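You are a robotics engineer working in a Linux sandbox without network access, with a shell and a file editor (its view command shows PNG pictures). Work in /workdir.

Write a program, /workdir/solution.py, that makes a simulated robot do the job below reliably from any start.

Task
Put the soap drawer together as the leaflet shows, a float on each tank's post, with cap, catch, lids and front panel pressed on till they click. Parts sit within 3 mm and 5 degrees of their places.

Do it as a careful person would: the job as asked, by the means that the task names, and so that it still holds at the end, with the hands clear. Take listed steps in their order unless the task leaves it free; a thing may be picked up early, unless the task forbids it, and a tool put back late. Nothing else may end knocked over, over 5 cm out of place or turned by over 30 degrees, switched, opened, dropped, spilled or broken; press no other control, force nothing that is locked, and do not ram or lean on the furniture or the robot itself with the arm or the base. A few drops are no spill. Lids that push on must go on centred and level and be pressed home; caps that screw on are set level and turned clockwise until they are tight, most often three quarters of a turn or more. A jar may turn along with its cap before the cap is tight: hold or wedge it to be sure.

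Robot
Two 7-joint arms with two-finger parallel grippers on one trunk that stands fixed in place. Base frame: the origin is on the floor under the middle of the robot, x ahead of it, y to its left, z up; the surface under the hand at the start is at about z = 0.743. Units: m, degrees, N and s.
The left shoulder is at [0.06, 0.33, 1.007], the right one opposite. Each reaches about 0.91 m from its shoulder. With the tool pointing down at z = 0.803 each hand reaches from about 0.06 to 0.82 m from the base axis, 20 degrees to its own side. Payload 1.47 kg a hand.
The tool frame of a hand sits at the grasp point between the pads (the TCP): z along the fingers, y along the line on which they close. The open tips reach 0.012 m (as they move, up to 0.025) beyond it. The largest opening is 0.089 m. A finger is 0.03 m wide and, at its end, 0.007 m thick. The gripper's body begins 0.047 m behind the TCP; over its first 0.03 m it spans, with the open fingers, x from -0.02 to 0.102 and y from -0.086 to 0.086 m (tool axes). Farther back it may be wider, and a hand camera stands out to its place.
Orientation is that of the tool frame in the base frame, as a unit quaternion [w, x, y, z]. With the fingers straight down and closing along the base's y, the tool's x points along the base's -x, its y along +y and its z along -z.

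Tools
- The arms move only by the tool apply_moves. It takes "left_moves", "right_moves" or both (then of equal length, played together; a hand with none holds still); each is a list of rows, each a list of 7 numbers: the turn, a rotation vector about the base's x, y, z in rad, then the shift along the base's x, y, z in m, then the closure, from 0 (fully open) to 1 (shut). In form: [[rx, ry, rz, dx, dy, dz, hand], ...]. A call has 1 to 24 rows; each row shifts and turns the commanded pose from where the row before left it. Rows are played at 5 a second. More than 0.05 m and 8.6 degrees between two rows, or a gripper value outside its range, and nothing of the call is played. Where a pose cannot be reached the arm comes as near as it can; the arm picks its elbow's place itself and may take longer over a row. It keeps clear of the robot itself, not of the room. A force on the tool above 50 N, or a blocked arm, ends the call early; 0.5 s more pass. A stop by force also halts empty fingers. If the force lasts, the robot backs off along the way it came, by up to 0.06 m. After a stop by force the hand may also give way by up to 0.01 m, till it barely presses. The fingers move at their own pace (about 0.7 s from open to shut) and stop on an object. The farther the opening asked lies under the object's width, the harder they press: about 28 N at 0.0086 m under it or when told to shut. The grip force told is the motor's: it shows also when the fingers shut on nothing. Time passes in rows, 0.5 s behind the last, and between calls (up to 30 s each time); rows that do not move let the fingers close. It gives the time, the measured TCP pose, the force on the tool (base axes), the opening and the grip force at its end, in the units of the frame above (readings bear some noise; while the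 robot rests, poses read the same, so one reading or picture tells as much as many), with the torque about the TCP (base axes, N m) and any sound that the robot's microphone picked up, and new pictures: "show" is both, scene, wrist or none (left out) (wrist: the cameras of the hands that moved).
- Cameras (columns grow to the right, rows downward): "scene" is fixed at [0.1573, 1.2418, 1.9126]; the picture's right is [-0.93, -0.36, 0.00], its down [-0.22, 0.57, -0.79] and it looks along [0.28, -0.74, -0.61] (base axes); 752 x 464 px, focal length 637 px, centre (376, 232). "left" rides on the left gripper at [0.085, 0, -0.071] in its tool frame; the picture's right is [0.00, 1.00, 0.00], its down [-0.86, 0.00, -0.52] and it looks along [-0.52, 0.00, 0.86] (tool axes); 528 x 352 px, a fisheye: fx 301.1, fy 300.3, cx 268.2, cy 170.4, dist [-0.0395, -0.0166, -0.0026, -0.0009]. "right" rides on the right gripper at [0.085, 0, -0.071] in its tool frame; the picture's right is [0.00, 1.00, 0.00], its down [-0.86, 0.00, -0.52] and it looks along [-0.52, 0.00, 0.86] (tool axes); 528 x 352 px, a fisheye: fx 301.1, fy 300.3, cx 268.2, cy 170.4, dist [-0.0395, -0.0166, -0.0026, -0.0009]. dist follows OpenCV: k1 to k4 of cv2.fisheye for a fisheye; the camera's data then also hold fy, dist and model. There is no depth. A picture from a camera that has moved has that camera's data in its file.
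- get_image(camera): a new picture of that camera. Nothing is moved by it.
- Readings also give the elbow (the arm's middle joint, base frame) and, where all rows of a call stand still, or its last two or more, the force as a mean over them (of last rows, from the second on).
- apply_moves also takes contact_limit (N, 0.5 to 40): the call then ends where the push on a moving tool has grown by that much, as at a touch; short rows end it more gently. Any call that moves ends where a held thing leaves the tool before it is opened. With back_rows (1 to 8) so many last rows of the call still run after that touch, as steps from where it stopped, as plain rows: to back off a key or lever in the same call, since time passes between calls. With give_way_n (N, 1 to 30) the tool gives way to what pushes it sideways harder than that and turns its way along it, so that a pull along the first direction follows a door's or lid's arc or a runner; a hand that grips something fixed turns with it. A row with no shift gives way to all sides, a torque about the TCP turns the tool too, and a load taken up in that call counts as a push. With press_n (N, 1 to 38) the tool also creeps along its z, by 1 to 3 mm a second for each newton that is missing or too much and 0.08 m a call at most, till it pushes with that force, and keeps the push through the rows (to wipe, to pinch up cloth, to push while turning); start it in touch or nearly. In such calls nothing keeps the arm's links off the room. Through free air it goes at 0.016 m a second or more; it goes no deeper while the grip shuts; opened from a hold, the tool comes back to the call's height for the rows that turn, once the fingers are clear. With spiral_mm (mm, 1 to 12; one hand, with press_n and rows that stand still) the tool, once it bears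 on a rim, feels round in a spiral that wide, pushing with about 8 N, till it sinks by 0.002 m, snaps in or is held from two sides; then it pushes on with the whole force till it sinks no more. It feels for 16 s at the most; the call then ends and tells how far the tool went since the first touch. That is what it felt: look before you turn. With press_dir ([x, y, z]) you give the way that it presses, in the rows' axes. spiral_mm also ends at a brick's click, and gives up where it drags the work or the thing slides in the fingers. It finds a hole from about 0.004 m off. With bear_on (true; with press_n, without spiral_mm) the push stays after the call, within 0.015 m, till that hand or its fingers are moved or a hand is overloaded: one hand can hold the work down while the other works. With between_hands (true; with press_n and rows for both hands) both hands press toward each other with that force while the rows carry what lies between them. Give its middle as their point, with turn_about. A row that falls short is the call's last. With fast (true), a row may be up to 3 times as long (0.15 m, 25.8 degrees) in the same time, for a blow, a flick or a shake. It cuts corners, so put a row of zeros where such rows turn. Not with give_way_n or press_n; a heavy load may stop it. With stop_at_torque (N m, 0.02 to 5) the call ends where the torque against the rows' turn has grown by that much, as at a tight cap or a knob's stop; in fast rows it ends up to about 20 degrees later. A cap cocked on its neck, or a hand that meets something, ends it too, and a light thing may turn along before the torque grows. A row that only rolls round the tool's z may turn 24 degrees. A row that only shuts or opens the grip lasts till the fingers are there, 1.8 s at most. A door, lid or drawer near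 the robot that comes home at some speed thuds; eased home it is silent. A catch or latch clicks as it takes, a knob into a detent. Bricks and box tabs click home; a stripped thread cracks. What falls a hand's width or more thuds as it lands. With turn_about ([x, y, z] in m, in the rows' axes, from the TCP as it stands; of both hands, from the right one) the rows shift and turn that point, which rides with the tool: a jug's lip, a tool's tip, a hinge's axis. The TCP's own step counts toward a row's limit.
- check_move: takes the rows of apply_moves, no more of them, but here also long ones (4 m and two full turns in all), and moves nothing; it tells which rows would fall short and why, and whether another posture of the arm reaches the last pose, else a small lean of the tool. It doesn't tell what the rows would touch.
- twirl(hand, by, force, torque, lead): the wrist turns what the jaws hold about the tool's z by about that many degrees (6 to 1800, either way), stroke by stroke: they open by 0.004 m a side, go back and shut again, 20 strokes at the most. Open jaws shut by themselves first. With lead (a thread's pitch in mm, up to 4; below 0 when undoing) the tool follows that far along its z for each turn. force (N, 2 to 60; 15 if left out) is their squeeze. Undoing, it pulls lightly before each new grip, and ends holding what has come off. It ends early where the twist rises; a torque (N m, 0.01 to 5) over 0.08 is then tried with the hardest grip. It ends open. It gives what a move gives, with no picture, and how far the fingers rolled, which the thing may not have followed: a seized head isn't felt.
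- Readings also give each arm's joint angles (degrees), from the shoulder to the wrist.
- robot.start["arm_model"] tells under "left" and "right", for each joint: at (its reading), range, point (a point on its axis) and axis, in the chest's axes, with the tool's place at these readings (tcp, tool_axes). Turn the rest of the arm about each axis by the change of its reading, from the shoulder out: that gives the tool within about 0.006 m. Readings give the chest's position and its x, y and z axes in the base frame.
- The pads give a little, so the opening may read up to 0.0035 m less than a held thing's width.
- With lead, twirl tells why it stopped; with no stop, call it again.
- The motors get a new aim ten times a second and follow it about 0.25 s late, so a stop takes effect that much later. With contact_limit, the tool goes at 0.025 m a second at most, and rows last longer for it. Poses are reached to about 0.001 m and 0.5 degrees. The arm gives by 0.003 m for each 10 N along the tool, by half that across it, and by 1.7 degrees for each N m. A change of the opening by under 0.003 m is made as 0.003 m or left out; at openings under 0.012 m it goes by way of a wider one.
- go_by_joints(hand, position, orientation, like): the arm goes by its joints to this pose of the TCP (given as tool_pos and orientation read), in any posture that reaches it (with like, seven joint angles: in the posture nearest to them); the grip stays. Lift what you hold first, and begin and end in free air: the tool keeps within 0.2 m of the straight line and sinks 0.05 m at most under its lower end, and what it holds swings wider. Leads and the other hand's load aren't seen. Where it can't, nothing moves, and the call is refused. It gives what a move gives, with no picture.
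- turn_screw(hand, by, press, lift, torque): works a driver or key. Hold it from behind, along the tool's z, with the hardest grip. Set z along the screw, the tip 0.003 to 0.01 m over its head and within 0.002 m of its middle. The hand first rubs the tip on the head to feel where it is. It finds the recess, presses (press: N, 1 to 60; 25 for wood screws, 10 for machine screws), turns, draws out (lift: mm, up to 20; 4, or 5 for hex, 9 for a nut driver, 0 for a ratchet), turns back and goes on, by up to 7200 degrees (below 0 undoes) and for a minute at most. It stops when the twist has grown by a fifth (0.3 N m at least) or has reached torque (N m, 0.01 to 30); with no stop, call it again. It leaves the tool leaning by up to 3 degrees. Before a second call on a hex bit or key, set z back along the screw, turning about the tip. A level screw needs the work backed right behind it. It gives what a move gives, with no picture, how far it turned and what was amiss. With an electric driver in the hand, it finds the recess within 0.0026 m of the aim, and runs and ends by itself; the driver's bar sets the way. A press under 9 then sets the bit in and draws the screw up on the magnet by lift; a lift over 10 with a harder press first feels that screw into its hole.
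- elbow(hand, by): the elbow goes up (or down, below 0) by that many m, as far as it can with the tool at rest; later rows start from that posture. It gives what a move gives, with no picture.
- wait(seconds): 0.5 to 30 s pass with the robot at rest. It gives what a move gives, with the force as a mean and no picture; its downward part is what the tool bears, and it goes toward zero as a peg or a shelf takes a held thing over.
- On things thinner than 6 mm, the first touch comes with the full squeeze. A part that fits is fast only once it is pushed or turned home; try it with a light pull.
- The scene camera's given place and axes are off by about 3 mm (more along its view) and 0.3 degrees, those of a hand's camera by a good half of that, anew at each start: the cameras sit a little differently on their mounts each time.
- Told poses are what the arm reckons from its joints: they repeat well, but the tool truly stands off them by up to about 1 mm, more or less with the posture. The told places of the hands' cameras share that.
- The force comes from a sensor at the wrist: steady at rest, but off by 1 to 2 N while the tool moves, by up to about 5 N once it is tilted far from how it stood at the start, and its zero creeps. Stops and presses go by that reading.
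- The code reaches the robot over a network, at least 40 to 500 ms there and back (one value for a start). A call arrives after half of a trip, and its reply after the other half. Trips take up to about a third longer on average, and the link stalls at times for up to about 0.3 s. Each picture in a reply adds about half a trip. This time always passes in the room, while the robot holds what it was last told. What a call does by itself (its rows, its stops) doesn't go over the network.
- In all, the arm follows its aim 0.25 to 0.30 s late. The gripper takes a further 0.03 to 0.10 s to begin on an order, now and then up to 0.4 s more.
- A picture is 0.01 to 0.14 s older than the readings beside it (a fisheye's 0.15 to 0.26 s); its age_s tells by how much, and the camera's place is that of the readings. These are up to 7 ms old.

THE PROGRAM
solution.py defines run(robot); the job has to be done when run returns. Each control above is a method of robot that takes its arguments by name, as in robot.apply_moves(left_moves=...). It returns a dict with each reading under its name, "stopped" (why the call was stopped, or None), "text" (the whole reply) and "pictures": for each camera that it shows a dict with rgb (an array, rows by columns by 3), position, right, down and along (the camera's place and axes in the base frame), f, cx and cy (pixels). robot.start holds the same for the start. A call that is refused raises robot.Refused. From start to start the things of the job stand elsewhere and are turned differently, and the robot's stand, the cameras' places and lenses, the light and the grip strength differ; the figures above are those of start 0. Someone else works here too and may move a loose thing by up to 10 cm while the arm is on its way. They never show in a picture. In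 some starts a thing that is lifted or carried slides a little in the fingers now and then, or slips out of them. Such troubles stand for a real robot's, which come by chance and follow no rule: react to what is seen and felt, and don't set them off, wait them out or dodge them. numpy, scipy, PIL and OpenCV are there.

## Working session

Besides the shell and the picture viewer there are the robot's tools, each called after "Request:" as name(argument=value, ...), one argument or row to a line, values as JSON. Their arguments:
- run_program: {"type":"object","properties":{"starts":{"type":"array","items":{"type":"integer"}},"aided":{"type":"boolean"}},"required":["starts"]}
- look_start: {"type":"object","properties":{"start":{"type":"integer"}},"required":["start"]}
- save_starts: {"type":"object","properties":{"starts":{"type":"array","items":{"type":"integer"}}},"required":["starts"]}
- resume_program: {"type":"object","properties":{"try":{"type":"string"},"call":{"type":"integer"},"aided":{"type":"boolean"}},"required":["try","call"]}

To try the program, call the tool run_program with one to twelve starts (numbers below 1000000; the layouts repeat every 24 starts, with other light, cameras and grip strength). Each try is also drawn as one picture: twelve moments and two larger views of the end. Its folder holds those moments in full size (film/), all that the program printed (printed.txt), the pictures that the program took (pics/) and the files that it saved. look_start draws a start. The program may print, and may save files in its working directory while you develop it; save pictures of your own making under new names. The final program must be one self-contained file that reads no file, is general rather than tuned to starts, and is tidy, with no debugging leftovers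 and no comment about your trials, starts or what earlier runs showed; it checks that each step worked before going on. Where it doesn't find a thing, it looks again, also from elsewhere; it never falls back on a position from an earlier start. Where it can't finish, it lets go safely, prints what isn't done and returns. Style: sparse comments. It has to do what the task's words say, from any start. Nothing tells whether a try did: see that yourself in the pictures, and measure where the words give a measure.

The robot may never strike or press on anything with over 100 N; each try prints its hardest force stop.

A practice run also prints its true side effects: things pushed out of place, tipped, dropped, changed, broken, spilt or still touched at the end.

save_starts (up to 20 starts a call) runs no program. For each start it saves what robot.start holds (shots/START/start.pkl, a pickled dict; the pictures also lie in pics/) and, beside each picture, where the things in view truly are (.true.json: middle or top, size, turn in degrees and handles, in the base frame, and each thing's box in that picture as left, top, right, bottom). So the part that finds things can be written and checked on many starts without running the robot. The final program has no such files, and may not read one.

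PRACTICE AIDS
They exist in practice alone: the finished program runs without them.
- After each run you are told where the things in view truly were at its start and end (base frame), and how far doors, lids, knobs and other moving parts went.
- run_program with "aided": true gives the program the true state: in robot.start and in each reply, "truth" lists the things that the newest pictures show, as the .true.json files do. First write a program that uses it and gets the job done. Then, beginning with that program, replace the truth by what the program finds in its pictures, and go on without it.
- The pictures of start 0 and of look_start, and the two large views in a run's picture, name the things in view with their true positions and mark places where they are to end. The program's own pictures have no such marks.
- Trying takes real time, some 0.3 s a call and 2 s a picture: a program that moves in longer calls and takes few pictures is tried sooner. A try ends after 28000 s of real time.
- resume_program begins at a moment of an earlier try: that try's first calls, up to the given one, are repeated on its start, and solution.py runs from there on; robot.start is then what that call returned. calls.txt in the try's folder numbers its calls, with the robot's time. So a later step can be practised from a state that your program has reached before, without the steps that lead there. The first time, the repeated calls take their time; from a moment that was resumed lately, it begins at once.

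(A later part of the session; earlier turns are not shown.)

View /workdir/v/sc0.png

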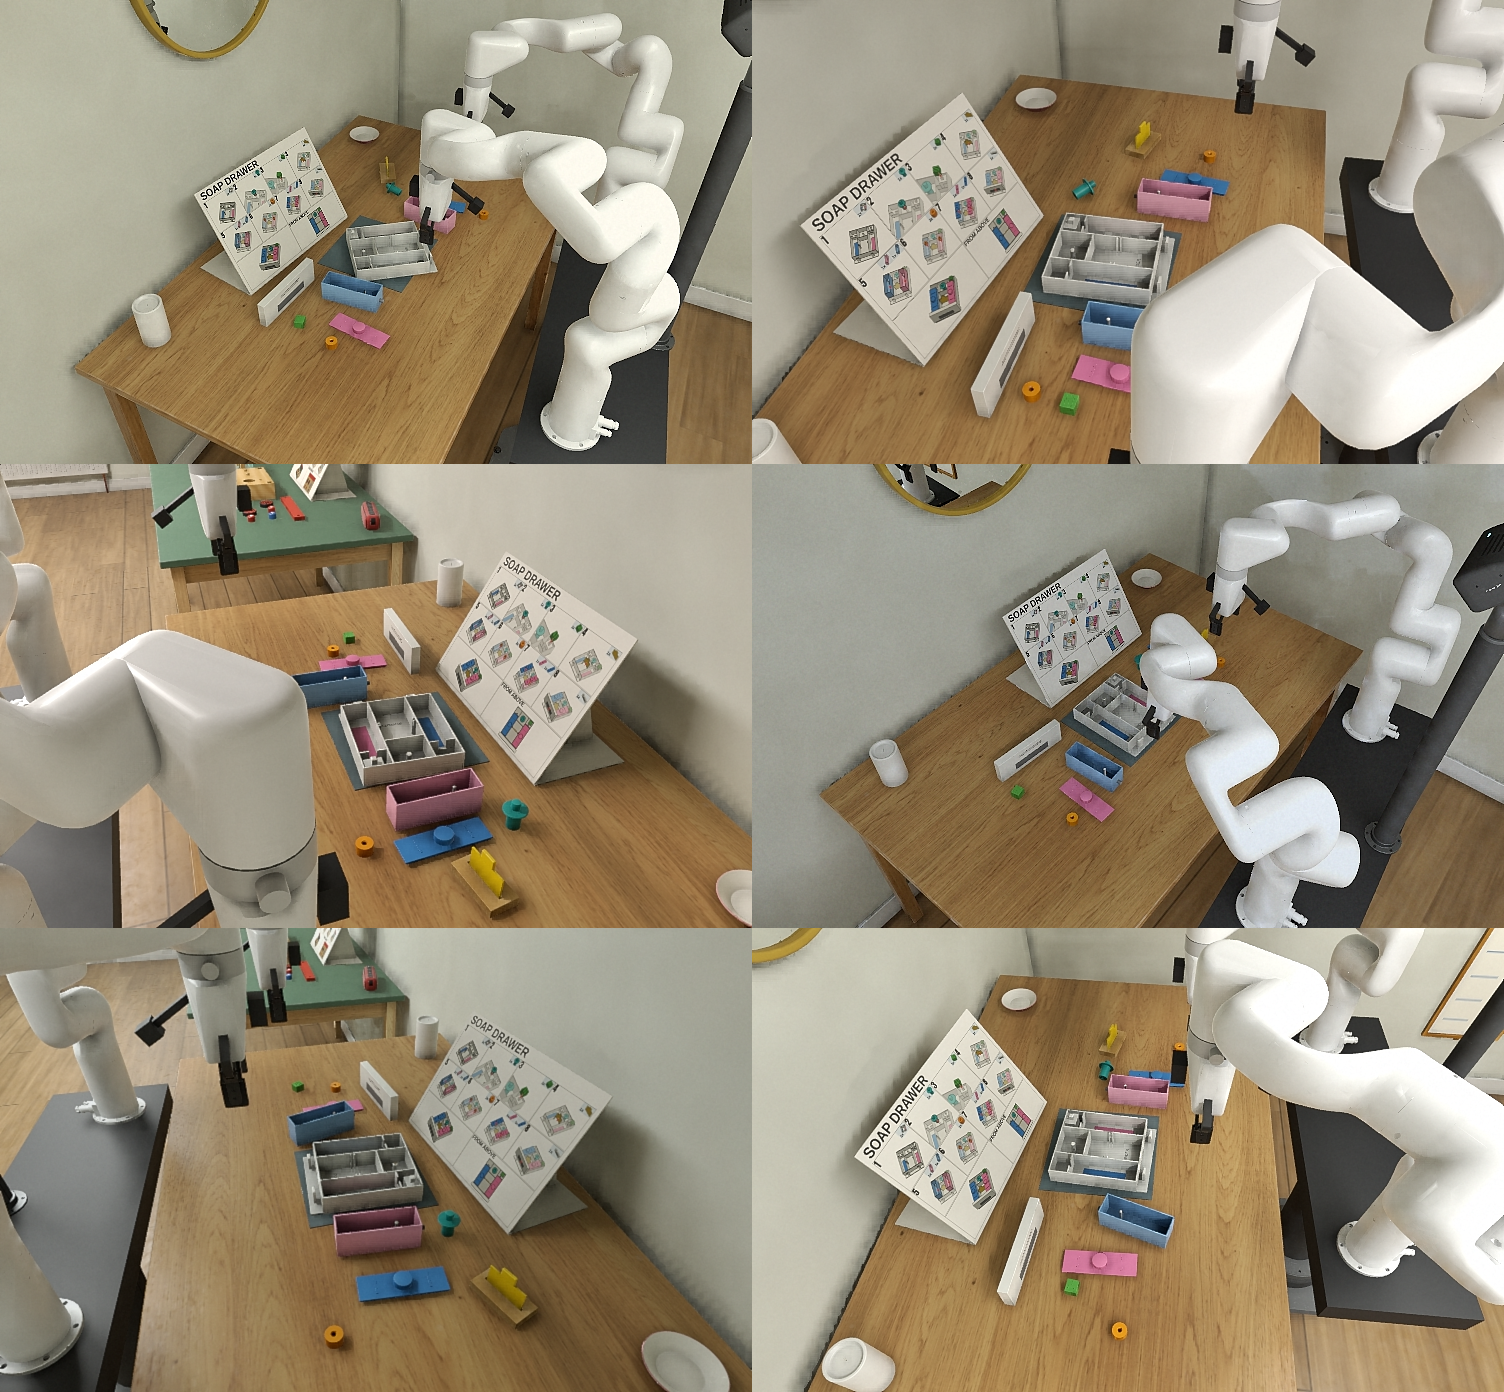

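View /workdir/v/sc2.png

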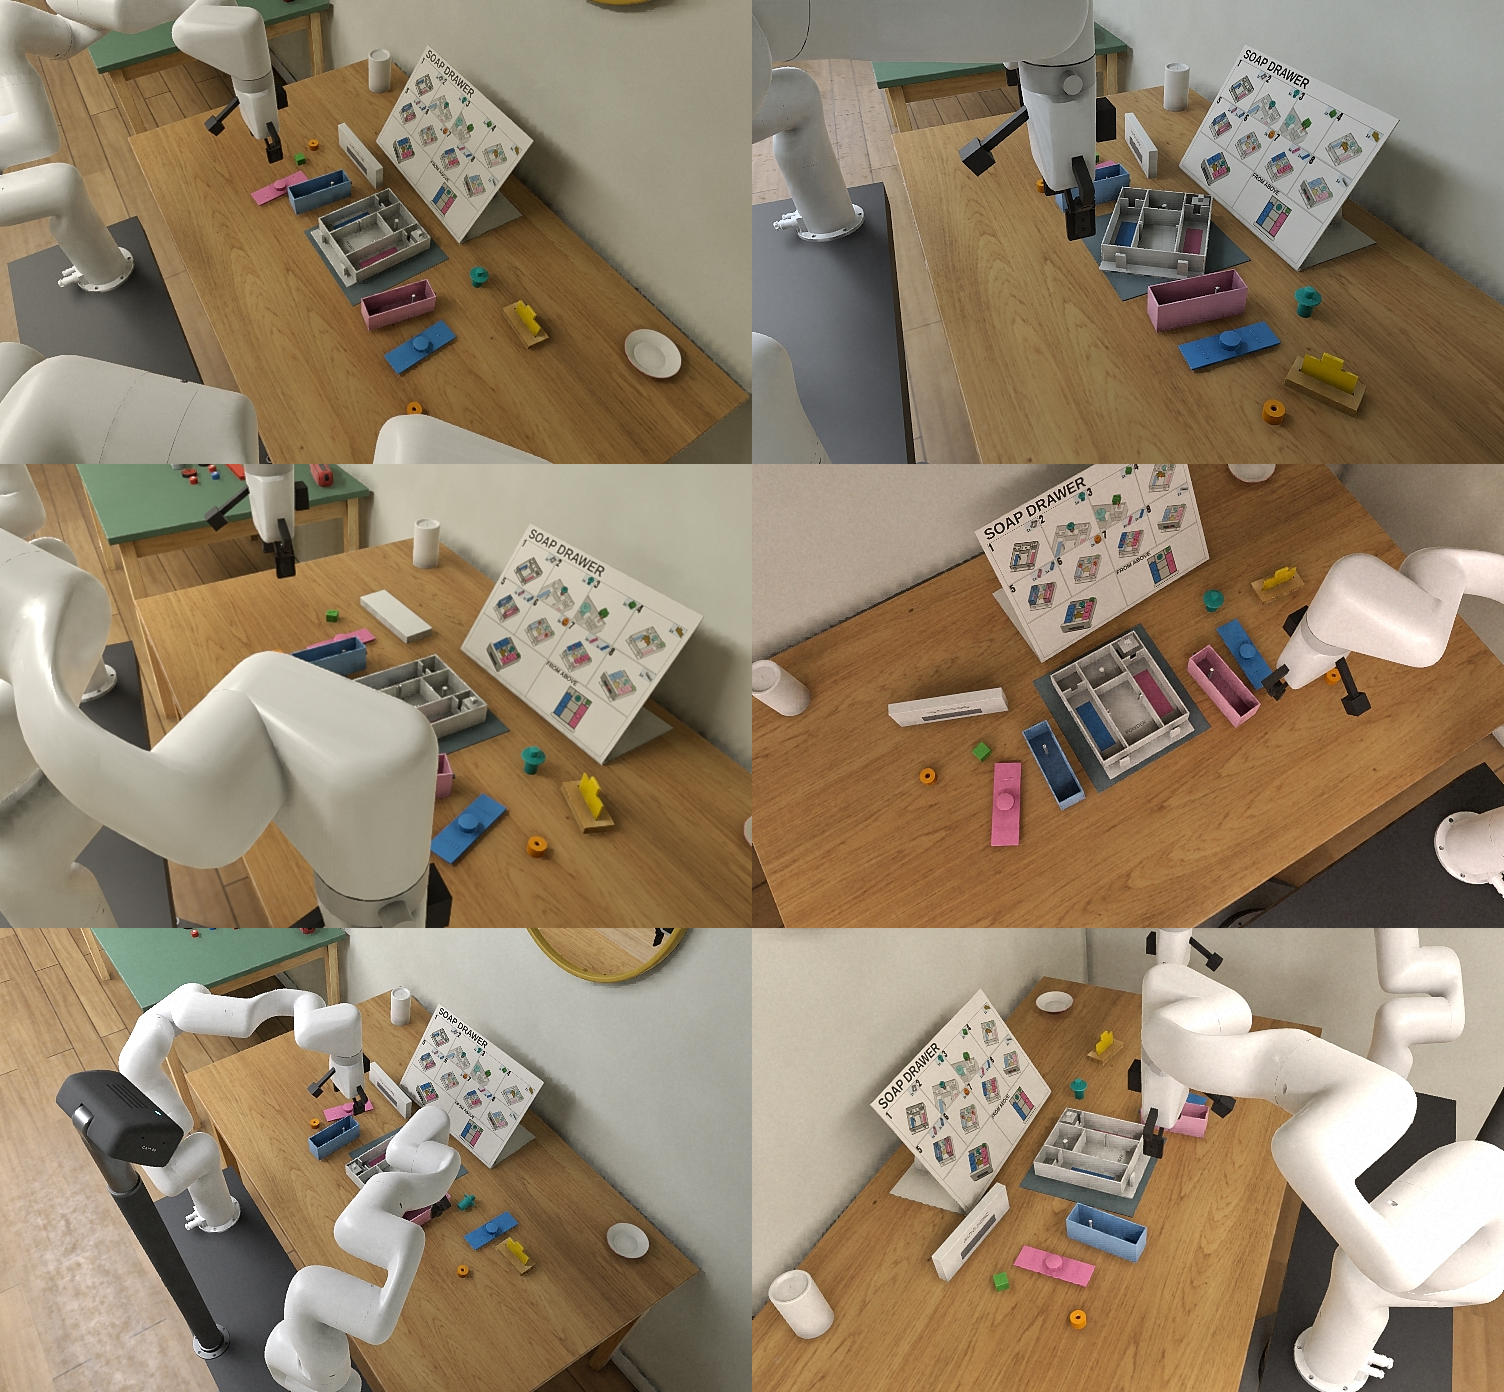

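View /workdir/v/sc3.png

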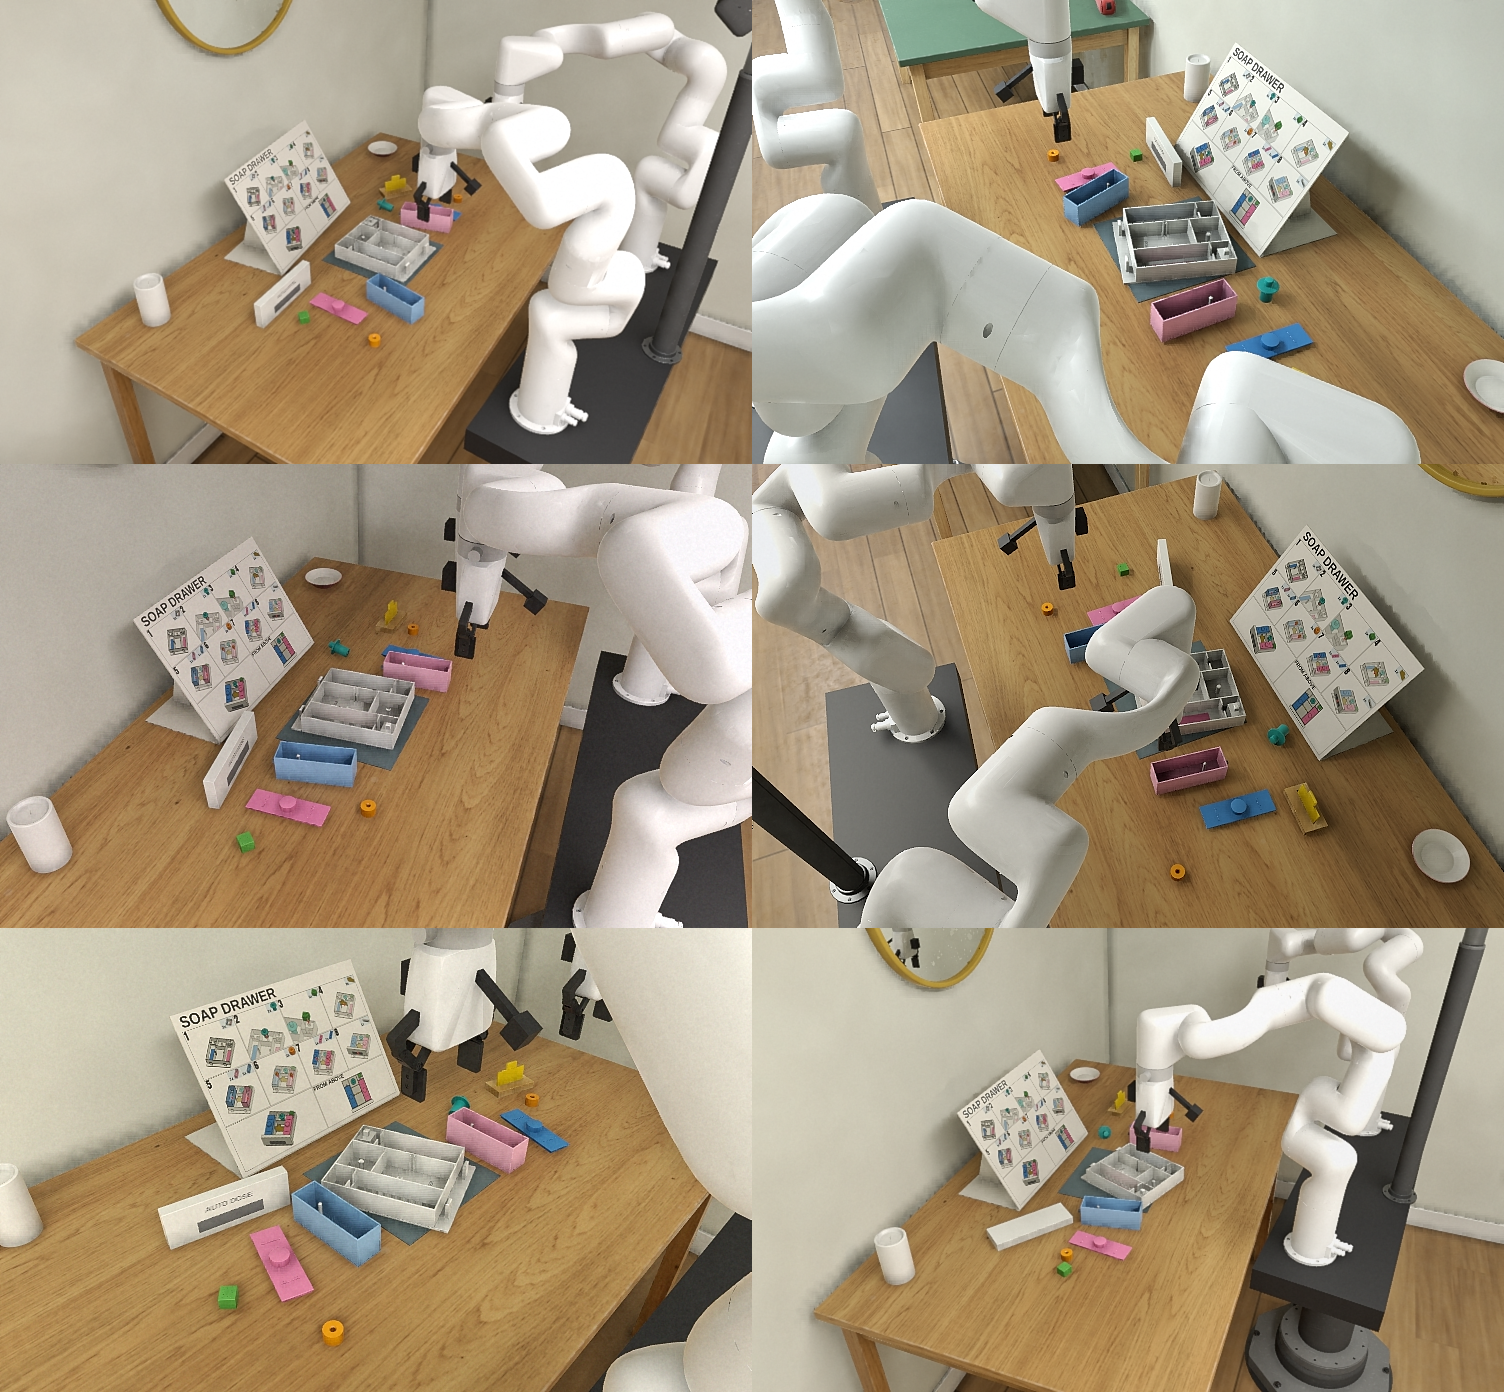

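```bash
cd /workdir; mkdir -p src; cat > src/x_base.py <<'EOF'
import pickle
import numpy as np
import cv2
from scipy.spatial.transform import Rotation as Rot

CAM_P = np.array([0.085, 0, -0.071])
CAM_R = np.array([[0, 1, 0], [-0.8556, 0, -0.5177], [-0.5177, 0, 0.8556]]).T

def quat_R(q):
    return Rot.from_quat([q[1], q[2], q[3], q[0]]).as_matrix()
def R_quat(R):
    q = Rot.from_matrix(R).as_quat(); return [float(q[3]), float(q[0]), float(q[1]), float(q[2])]
def Rz(d): return Rot.from_euler('z', d, degrees=True).as_matrix()
def Ry(d): return Rot.from_euler('y', d, degrees=True).as_matrix()
def Rx(d): return Rot.from_euler('x', d, degrees=True).as_matrix()
DOWN = np.diag([-1., 1, -1])

class X:
    def __init__(s, robot):
        s.r = robot; s.last = robot.start; s.grip = {'left': 0., 'right': 0.}; s.pics = []
    def pose(s, h):
        return np.array(s.last[h + '_tool_pos']), quat_R(s.last[h + '_orientation'])
    def go(s, h, p, R, step=0.04, astep=8, **kw):
        p0, R0 = s.pose(h)
        rv = Rot.from_matrix(R @ R0.T).as_rotvec(); d = np.array(p) - p0
        n = int(max(1, np.ceil(np.linalg.norm(d) / step), np.ceil(np.degrees(np.linalg.norm(rv)) / astep)))
        rows = [[*map(float, rv / n), *map(float, d / n), s.grip[h]]] * n
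        for i in range(0, n, 24):
            s.last = s.r.apply_moves(**{h + '_moves': rows[i:i + 24]}, **kw)
            if s.last['stopped']: print('STOP', s.last['stopped']); break
        p1, R1 = s.pose(h)
        print('go', h, np.round(p, 3), 'err', np.round((p1 - p) * 1000, 1), round(np.degrees(Rot.from_matrix(R @ R1.T).magnitude()), 2), s.last[h + '_joint angles'], 't', s.last['t'])
    def joints(s, h, p, R, like=None):
        kw = {} if like is None else {'like': like}
        s.last = s.r.go_by_joints(hand=h, position=list(map(float, p)), orientation=R_quat(R), **kw)
        print('joints', s.last[h + '_joint angles'], s.last['t'])
    def snap(s, h, tag=''):
        s.last = s.r.wait(seconds=0.5)
        r = s.r.get_image(camera=h)
        pic = r['pictures'][h]; pic['tag'] = tag; pic['cam'] = h
        if h != 'scene': pic['tool'] = s.pose(h)
        pic['truth'] = r.get('truth')
        s.pics.append(pic); return r
    def view(s, h, target, dist, yaw, pitch, tag='', roll=0):
        R = Rz(yaw) @ Ry(-pitch) @ Rx(roll) @ DOWN
        cam = np.array(target) - dist * (R @ CAM_R[:, 2])
        s.go(h, cam - R @ CAM_P, R); return s.snap(h, tag)
    def save(s):
        pickle.dump(s.pics, open('my_pics.pkl', 'wb'))
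EOF
cat src/x_base.py - > solution.py <<'EOF'

def run(robot):
    x = X(robot)
    print(robot.start.keys(), [a for a in dir(robot) if not a.startswith('_')])
    c = np.array([0.845, 0.262, 0.875]); u = Rz(6) @ np.array([0, 1, 0.]); v = Rz(6) @ np.array([0.47, 0, 0.88])
    x.go('right', [0.42, -0.2, 1.05], DOWN)
    r = x.view('left', c - 0.03*v, 0.33, 6, 31, 'leaf')
    print(r['text'], r.keys())
    print(x.last['text'], x.last.keys())
    for b in (0.10, 0.01, -0.06):
        for a in (-0.15, -0.05, 0.05, 0.15):
            x.view('left', c + a * u + b * v, 0.15, 6+ (12 if a>0.1 else 0), 31 if b>0 else 15, 'leaf')
    x.go('left', [0.5, 0.25, 1.05], DOWN)
    x.view('left', [0.57, 0.175, 0.76], 0.30, 0, -31, 'drawer')
    x.save()
EOF
python3 -c "
import pickle
for s in range(24):
    d=pickle.load(open(f'shots/{s}/start.pkl','rb'))
    print(s,d['left_joint angles'],d['right_joint angles'],d['pictures']['left']['f'],d['pictures']['right']['f'],d['pictures']['left']['cx'],d['pictures']['left']['rgb'].shape,d['pictures']['scene']['f'])
"
```

```text
0 [46.8, -8.9, -17.9, 116.2, -2.9, 72.3, -149.9] [82.7, -42.4, -63.4, 119.0, -37.2, 84.7, -148.9] 301.1 301.1 268.2 (352, 528, 3) 637.4
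1 [-25.9, 8.1, -14.6, 87.5, 2.0, 84.7, 139.4] [83.8, -27.1, -49.9, 119.4, -20.8, 79.5, -138.7] 301.1 301.1 268.2 (352, 528, 3) 637.4
2 [73.0, -23.4, -41.2, 115.2, -15.3, 83.1, -143.9] [-36.6, -15.0, -7.6, 123.8, -2.0, 71.2, 136.8] 301.1 301.1 268.2 (352, 528, 3) 637.4
3 [71.5, -27.9, -41.6, 122.6, -18.5, 79.5, -143.2] [98.1, -24.2, -62.9, 110.5, -21.6, 81.6, -139.3] 301.1 301.1 268.2 (352, 528, 3) 637.4
4 [22.2, -1.1, 4.0, 103.5, 0.0, 77.6, -153.9] [88.8, -41.1, -49.3, 118.7, -29.9, 90.7, -132.7] 301.1 301.1 268.2 (352, 528, 3) 474.2
5 [93.7, -47.7, -57.2, 112.5, -38.6, 96.3, -137.8] [28.7, -0.8, 4.2, 110.8, 0.1, 70.1, -147.2] 301.1 301.1 268.2 (352, 528, 3) 468.1
6 [40.9, -13.5, -2.7, 111.2, -0.6, 82.3, -141.7] [64.6, -30.5, -36.7, 123.3, -17.7, 82.3, -145.6] 301.1 301.1 268.2 (352, 528, 3) 494.7
7 [48.4, -11.9, -20.1, 115.1, -4.2, 76.1, -150.4] [-37.3, -14.9, -5.2, 124.3, -1.4, 70.6, 138.0] 301.1 301.1 268.2 (352, 528, 3) 611.1
8 [69.8, -36.8, -46.2, 128.2, -26.0, 80.2, -145.4] [65.6, -20.7, -35.9, 116.5, -12.2, 80.7, -146.6] 301.1 301.1 268.2 (352, 528, 3) 500.4
9 [-41.7, -15.0, 3.2, 112.5, 0.9, 82.5, 141.3] [89.5, -40.3, -49.0, 116.5, -29.2, 92.2, -133.0] 301.1 301.1 268.2 (352, 528, 3) 570.9
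10 [71.1, -19.2, -53.6, 122.2, -16.3, 70.2, -155.3] [26.4, -3.3, 4.7, 114.0, 0.3, 69.2, -149.1] 301.1 301.1 268.2 (352, 528, 3) 513.0
11 [-14.0, 8.4, -28.0, 99.4, 4.1, 73.3, 137.0] [-25.3, -15.7, -17.5, 111.2, -4.7, 83.9, 138.3] 301.1 301.1 268.2 (352, 528, 3) 611.6
12 [98.2, -47.6, -66.1, 120.3, -42.6, 85.4, -134.4] [-46.7, -15.4, 8.0, 115.4, 2.2, 79.9, 140.6] 301.1 301.1 268.2 (352, 528, 3) 532.4
13 [48.2, -11.9, -20.3, 117.2, -4.2, 74.0, -150.4] [64.9, -28.5, -37.8, 126.5, -17.5, 77.2, -145.5] 301.1 301.1 268.2 (352, 528, 3) 564.5
14 [44.7, -8.0, -15.1, 110.4, -2.1, 77.4, -149.8] [-39.1, -15.3, -5.4, 120.4, -1.5, 74.8, 136.1] 301.1 301.1 268.2 (352, 528, 3) 637.4
15 [-37.7, -15.0, -5.9, 111.5, -1.5, 83.5, 136.7] [66.8, -14.6, -38.0, 123.7, -9.6, 68.1, -146.8] 301.1 301.1 268.2 (352, 528, 3) 629.0
16 [71.9, -26.1, -52.9, 120.2, -21.0, 77.2, -153.0] [27.1, -0.8, 5.8, 110.7, 0.1, 70.1, -147.2] 301.1 301.1 268.2 (352, 528, 3) 637.4
17 [71.4, -28.2, -41.4, 122.2, -18.5, 80.3, -143.2] [113.9, -51.0, -79.3, 102.1, -49.8, 90.5, -140.0] 301.1 301.1 268.2 (352, 528, 3) 637.4
18 [51.6, -15.9, -24.8, 121.3, -6.9, 73.5, -150.4] [65.8, -19.5, -36.3, 118.1, -11.7, 78.1, -146.5] 301.1 301.1 268.2 (352, 528, 3) 637.4
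19 [91.8, -38.2, -65.6, 121.6, -35.1, 78.8, -140.4] [-21.9, 8.1, -14.9, 102.5, 2.2, 69.7, 142.4] 301.1 301.1 268.2 (352, 528, 3) 637.4
20 [50.0, -17.9, -12.4, 118.5, -3.8, 79.0, -141.0] [96.2, -32.6, -65.5, 119.8, -30.3, 77.0, -138.0] 301.1 301.1 268.2 (352, 528, 3) 637.4
21 [-35.3, -23.0, 23.0, 120.6, 8.9, 80.8, 164.6] [18.3, 12.8, 20.5, 82.9, -4.5, 85.1, -141.3] 301.1 301.1 268.2 (352, 528, 3) 637.4
22 [38.9, -16.3, -14.0, 114.8, -3.9, 81.0, -153.9] [82.6, -23.8, -49.5, 119.1, -18.3, 77.5, -140.3] 301.1 301.1 268.2 (352, 528, 3) 591.3
23 [-59.7, -20.9, 30.0, 121.3, 10.5, 77.2, 146.3] [-81.2, -24.7, 51.2, 125.0, 20.3, 72.2, 140.6] 301.1 301.1 268.2 (352, 528, 3) 637.4
```

Request:
run_program(
  starts=[16],
  aided=true,
)

```text
start 16: the program ran to its end; ended at 50 s after 44 calls; force stops 0; side effects: none; picture: runs/003_start16/film.png
truly, at the start (base frame, m): soap drawer middle [0.55, 0.175, 0.766], turned 95.0 degrees; blue detergent tank middle [0.466, 0.373, 0.768], turned -85.0 degrees; tank float middle [0.444, 0.466, 0.748], turned -129.0 degrees; pink softener tank middle [0.541, 0.022, 0.768], turned -87.0 degrees; tank float middle [0.521, -0.179, 0.748], turned 84.0 degrees; powder flap middle [0.667, -0.217, 0.773], turned -87.0 degrees; blue tank lid middle [0.662, -0.121, 0.75], turned -90.0 degrees; pink tank lid middle [0.561, 0.462, 0.75], turned -102.0 degrees; siphon cap middle [0.657, -0.018, 0.757], turned 131.0 degrees; release catch middle [0.59, 0.563, 0.749], turned -113.0 degrees; drawer front panel middle [0.702, 0.442, 0.774], turned -89.0 degrees; slotted rest middle [0.665, -0.217, 0.747], turned -87.0 degrees; leaflet middle [0.865, 0.264, 0.871], turned -84.0 degrees
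truly, at the end (base frame, m): soap drawer middle [0.55, 0.175, 0.766], turned 95.0 degrees; blue detergent tank middle [0.466, 0.373, 0.768], turned -85.0 degrees; tank float middle [0.444, 0.466, 0.748], turned -129.0 degrees; pink softener tank middle [0.541, 0.022, 0.768], turned -87.0 degrees; tank float middle [0.521, -0.179, 0.748], turned 84.0 degrees; powder flap middle [0.667, -0.217, 0.773], turned -87.0 degrees; blue tank lid middle [0.662, -0.121, 0.75], turned -90.0 degrees; pink tank lid middle [0.561, 0.462, 0.75], turned -102.0 degrees; siphon cap middle [0.657, -0.018, 0.757], turned 131.0 degrees; release catch middle [0.59, 0.563, 0.749], turned -113.0 degrees; drawer front panel middle [0.702, 0.442, 0.774], turned -89.0 degrees; leaflet middle [0.865, 0.264, 0.871], turned -84.0 degrees; slotted rest middle [0.665, -0.217, 0.747], turned -87.0 degrees
02]
left_finger_gap: 0.0889
left_finger_force: 0.2
left_joint angles: [71.6, 12.8, -63.6, 119.1, 6.1, 25.2, -167.3]
left_elbow: [0.1321, 0.2611, 1.2881]
right_tool_pos: [0.4197, -0.2001, 1.05]
right_orientation: [0.0, 0.0, 1.0, 0.0]
right_force: [0.2, 0.1, 0.2]
right_mean force: [0.11, 0.15, 0.18]
right_wrist_torque: [-0.01, 0.03, 0.0]
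right_finger_gap: 0.0889
right_finger_force: 0.0
right_joint angles: [21.7, -18.8, -1.6, 122.3, -0.5, 76.5, -159.7]
right_elbow: [0.0189, -0.3479, 1.3009]
chest position: [0.0001, 0.0, 1.007]
chest axes: [[1.0, 0.0, 0.0], [0.0, 1.0, 0.0], [0.0, 0.0, 1.0]] dict_keys(['stopped', 'text', 't', 'left_tool_pos', 'left_orientation', 'left_force', 'left_mean force', 'left_wrist_torque', 'left_finger_gap', 'left_finger_force', 'left_joint angles', 'left_elbow', 'right_tool_pos', 'right_orientation', 'right_force', 'right_mean force', 'right_wrist_torque', 'right_finger_gap', 'right_finger_force', 'right_joint angles', 'right_elbow', 'chest position', 'chest axes', 'truth', 'pictures'])
go left [0.884 0.115 1.016] err [-40.7  20.8  -5.2] 0.26 [23.6, 64.2, -30.8, 24.9, 17.8, 64.6, -161.1] t 6.7
go left [0.874 0.215 1.016] err [-18.6 -42.6  -3.4] 0.27 [19.3, 65.6, -29.3, 21.7, 18.3, 65.0, -163.7] t 9.2
go left [0.863 0.314 1.016] err [-0.3  0.2  0.4] 0.15 [10.2, 53.0, -19.3, 43.9, 13.4, 53.8, -176.3] t 13.0
go left [0.854 0.409 1.016] err [ 0.  -0.4 -0.5] 0.3 [5.8, 51.9, -22.1, 46.3, 12.0, 53.6, -169.8] t 15.8
go left [0.842 0.111 0.937] err [0.4 2.2 1.2] 0.45 [25.5, 59.4, -17.6, 44.3, 2.9, 49.2, -155.6] t 20.3
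go left [0.832 0.21  0.937] err [-0.8 -1.2 -0.3] 0.42 [22.3, 46.9, -18.5, 67.7, 6.7, 36.9, -165.3] t 22.9
go left [0.821 0.31  0.937] err [ 0.4 -2.   0.7] 0.17 [7.6, 40.7, -7.2, 76.2, -0.5, 32.8, -170.3] t 26.4
go left [0.812 0.404 0.937] err [-1.2  1.2 -0.1] 0.36 [1.1, 39.3, -7.7, 78.6, -4.5, 32.2, -162.2] t 29.3
go left [0.825 0.109 0.879] err [-3.  42.9  7.1] 2.97 [16.0, 70.7, -4.3, 24.4, -3.1, 69.1, -156.4] t 32.9
go left [0.814 0.209 0.879] err [-0.3  1.  -0.2] 0.34 [11.0, 59.1, -2.0, 45.9, -2.4, 60.8, -163.2] t 35.6
go left [0.804 0.308 0.879] err [-0.1 -0.9 -0.6] 0.14 [4.3, 51.0, -3.5, 60.5, 0.9, 53.8, -172.1] t 38.2
go left [0.794 0.406 0.879] err [ 0.4  0.6 -0.3] 0.07 [-1.5, 49.5, -6.0, 63.2, 1.4, 52.9, -167.5] t 41.1
go left [0.5  0.25 1.05] err [ 0.1 -0.1 -0.1] 0.34 [7.3, -6.4, 2.9, 110.4, 0.1, 75.8, -169.6] t 46.0
go left [0.605 0.175 0.955] err [-3.9  4.   3.5] 0.89 [11.1, 59.2, 4.8, 27.4, 3.7, 122.6, -164.1] t 48.6
```

```bash
cd /workdir; ls runs/003_start16 runs/003_start16/pics; head -c 2500 runs/003_start16/printed.txt; cat > mont.py <<'EOF'
import sys,pickle,cv2,numpy as np
def mont(ims,cols,scale=1):
    ims=[cv2.resize(i,None,fx=scale,fy=scale,interpolation=cv2.INTER_CUBIC) if scale!=1 else i for i in ims]
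    h=max(i.shape[0] for i in ims); w=max(i.shape[1] for i in ims)
    rows=(len(ims)+cols-1)//cols
    out=np.zeros((rows*h,cols*w,3),np.uint8)
    for k,i in enumerate(ims):
        if i.ndim==2: i=cv2.cvtColor(i,cv2.COLOR_GRAY2BGR)
        out[k//cols*h:k//cols*h+i.shape[0],k%cols*w:k%cols*w+i.shape[1]]=i
    return out
if __name__=='__main__':
    P=pickle.load(open(sys.argv[1]+'/my_pics.pkl','rb'))
    idx=eval(sys.argv[2]); cols=int(sys.argv[3]); sc=float(sys.argv[4])
    flip=len(sys.argv)<6
    cv2.imwrite('v/m.png',mont([np.ascontiguousarray(P[i]['rgb'][::-1,::-1,::-1] if flip and P[i]['cam']!='scene' else P[i]['rgb'][...,::-1]) for i in idx],cols,sc))
EOF
python3 mont.py runs/003_start16 "[1,2,3,4]" 2 1.7
```

```text
runs/003_start16:
calls.txt
film
film.png
my_pics.pkl
pics
printed.txt
solution.py

runs/003_start16/pics:
000_left.json
000_left.png
000_right.json
000_right.png
000_scene.json
000_scene.png
004_left.json
004_left.png
008_left.json
008_left.png
011_left.json
011_left.png
015_left.json
015_left.png
018_left.json
018_left.png
022_left.json
022_left.png
025_left.json
025_left.png
029_left.json
029_left.png
032_left.json
032_left.png
036_left.json
036_left.png
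039_left.json
039_left.png
043_left.json
043_left.png
046_left.json
046_left.png
051_left.json
051_left.png
dict_keys(['stopped', 'text', 't', 'left_tool_pos', 'left_orientation', 'left_force', 'left_wrist_torque', 'left_finger_gap', 'left_finger_force', 'left_joint angles', 'left_elbow', 'right_tool_pos', 'right_orientation', 'right_force', 'right_wrist_torque', 'right_finger_gap', 'right_finger_force', 'right_joint angles', 'right_elbow', 'chest position', 'chest axes', 'truth', 'pictures', 'arm_model']) ['Refused', 'start']
go right [ 0.42 -0.2   1.05] err [-0.5 -0.5  0. ] 0.11 [21.7, -18.9, -1.6, 122.4, -0.5, 76.5, -159.8] t 1.6
go left [0.65  0.241 0.986] err [ 0.2  0.5 -0.4] 0.23 [71.4, 12.9, -63.5, 118.8, 6.2, 25.7, -167.4] t 3.3
taken dict_keys(['stopped', 'text', 'taken', 'truth', 'pictures'])
t: 4.5
left_tool_pos: [0.6495, 0.2412, 0.9848]
left_orientation: [0.268, -0.049, 0.962, 0.013]
left_force: [0.1, -0.1, 0.2]
left_mean force: [0.12, -0.09, 0.19]
left_wrist_torque: [0.0, 0.04, 0.02]
left_finger_gap: 0.0889
left_finger_force: 0.2
left_joint angles: [71.6, 12.8, -63.6, 119.1, 6.1, 25.2, -167.3]
left_elbow: [0.1321, 0.2611, 1.2881]
right_tool_pos: [0.4197, -0.2001, 1.05]
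right_orientation: [0.0, 0.0, 1.0, 0.0]
right_force: [0.2, 0.1, 0.2]
right_mean force: [0.11, 0.15, 0.18]
right_wrist_torque: [-0.01, 0.03, 0.0]
right_finger_gap: 0.0889
right_finger_force: 0.0
right_joint angles: [21.7, -18.8, -1.6, 122.3, -0.5, 76.5, -159.7]
right_elbow: [0.0189, -0.3479, 1.3009]
chest position: [0.0001, 0.0, 1.007]
chest axes: [[1.0, 0.0, 0.0], [0.0, 1.0, 0.0], [0.0, 0.0, 1.0]] dict_keys(['stopped', 'text', 't', 'left_tool_pos', 'left_orientation', 'left_force', 'left_mean force', 'left_wrist_torque', 'left_finger_gap', 'left_finger_force', 'left_joint angles', 'left_elbow', 'right_tool_pos', 'right_orientation', 'right_force', 'right_mean force', 'right_wrist_torque', 'right_finger_gap', 'right_finger_force', 'right_joint angles', 'right_elbow', 'chest position', 'chest axes', 'truth', 'pictures'])
go left [0.884 0.115 1.016] err [-40.7  20.8  -5.2] 0.26 [23.6, 64.2, -30.8, 24.9, 17.8, 64.6, -161.1] t 6.7
go left [0.874 0.215 1.016] err [-18.6 -42.6  -3.4] 0.27 [19.3, 65.6, -29.3, 21.7, 18.3, 65.0, -163.7] t 9.2
go left [0.863 0.314 1.016] err [-0.3  0.2  0.4] 0.15 [10.2, 53.0, -19.3, 43.9, 13.4, 53.8, -176.3] t 13.0
go left [0.854 0.409 1.016] err [ 0.  -0.4 -0.5] 0.3 [5.8, 51.9, -22.1, 46.3, 12.0, 53.6, -169.8] t 15.8
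go left [0.842 0.111 0.937] err [0.4 2.2 1.2] 0.45 [25.5, 59.4, -17.6, 44.3, 2.9, 49.2, -155.6] t 20.3
go left [0.832 0.21  0.937] err [-0.8 -1.2 
```

View /workdir/v/m.png

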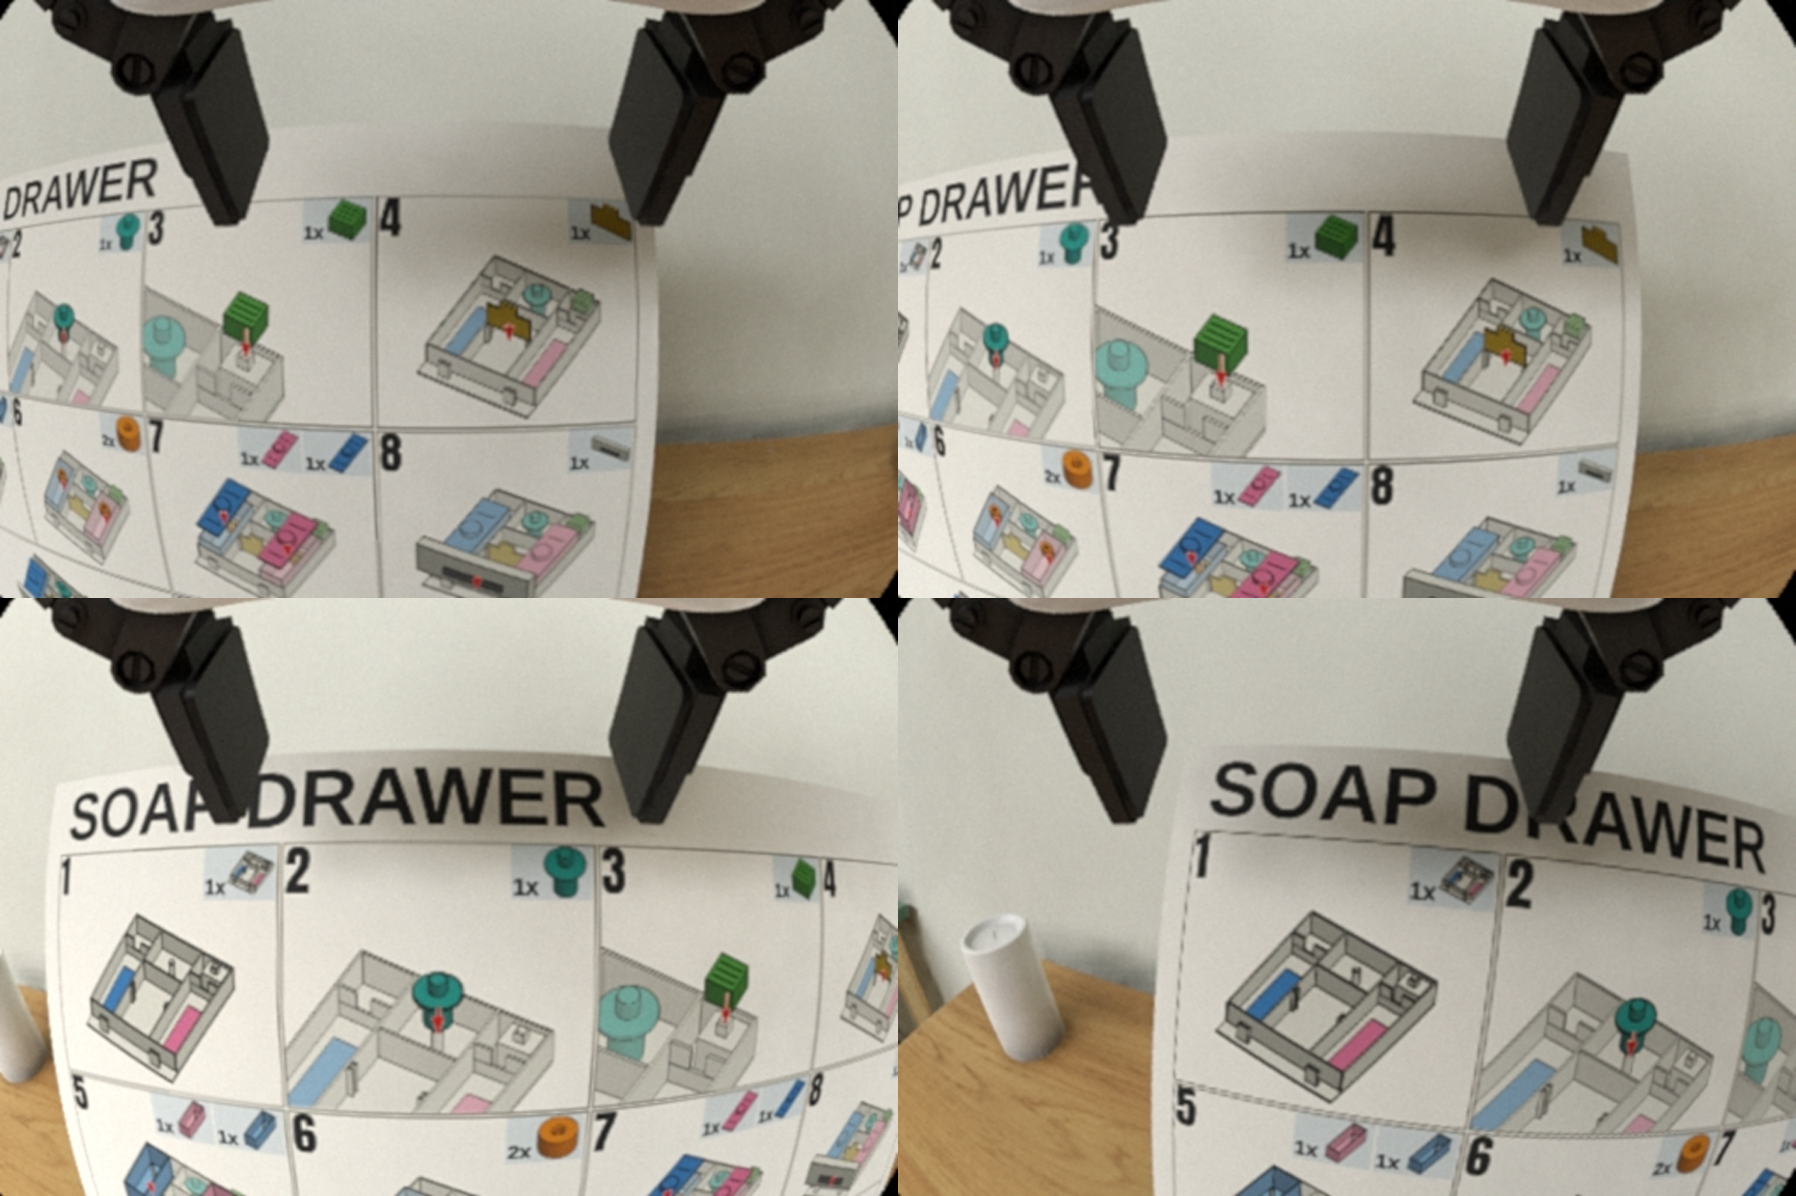

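```bash
cd /workdir; python3 - <<'EOF'
import pickle,cv2,numpy as np
from mont import mont
P=pickle.load(open('runs/003_start16/my_pics.pkl','rb'))
ims=[np.ascontiguousarray(P[i]['rgb'][::-1,::-1,::-1][90:330,130:400]) for i in (5,6,7,8,9,11)]
cv2.imwrite('v/m.png',mont(ims,3,2.4))
cv2.imwrite('v/m2.png',mont([np.ascontiguousarray(P[13]['rgb'][::-1,::-1,::-1])],1,2.5))
EOF
```

```text
(no output)
```

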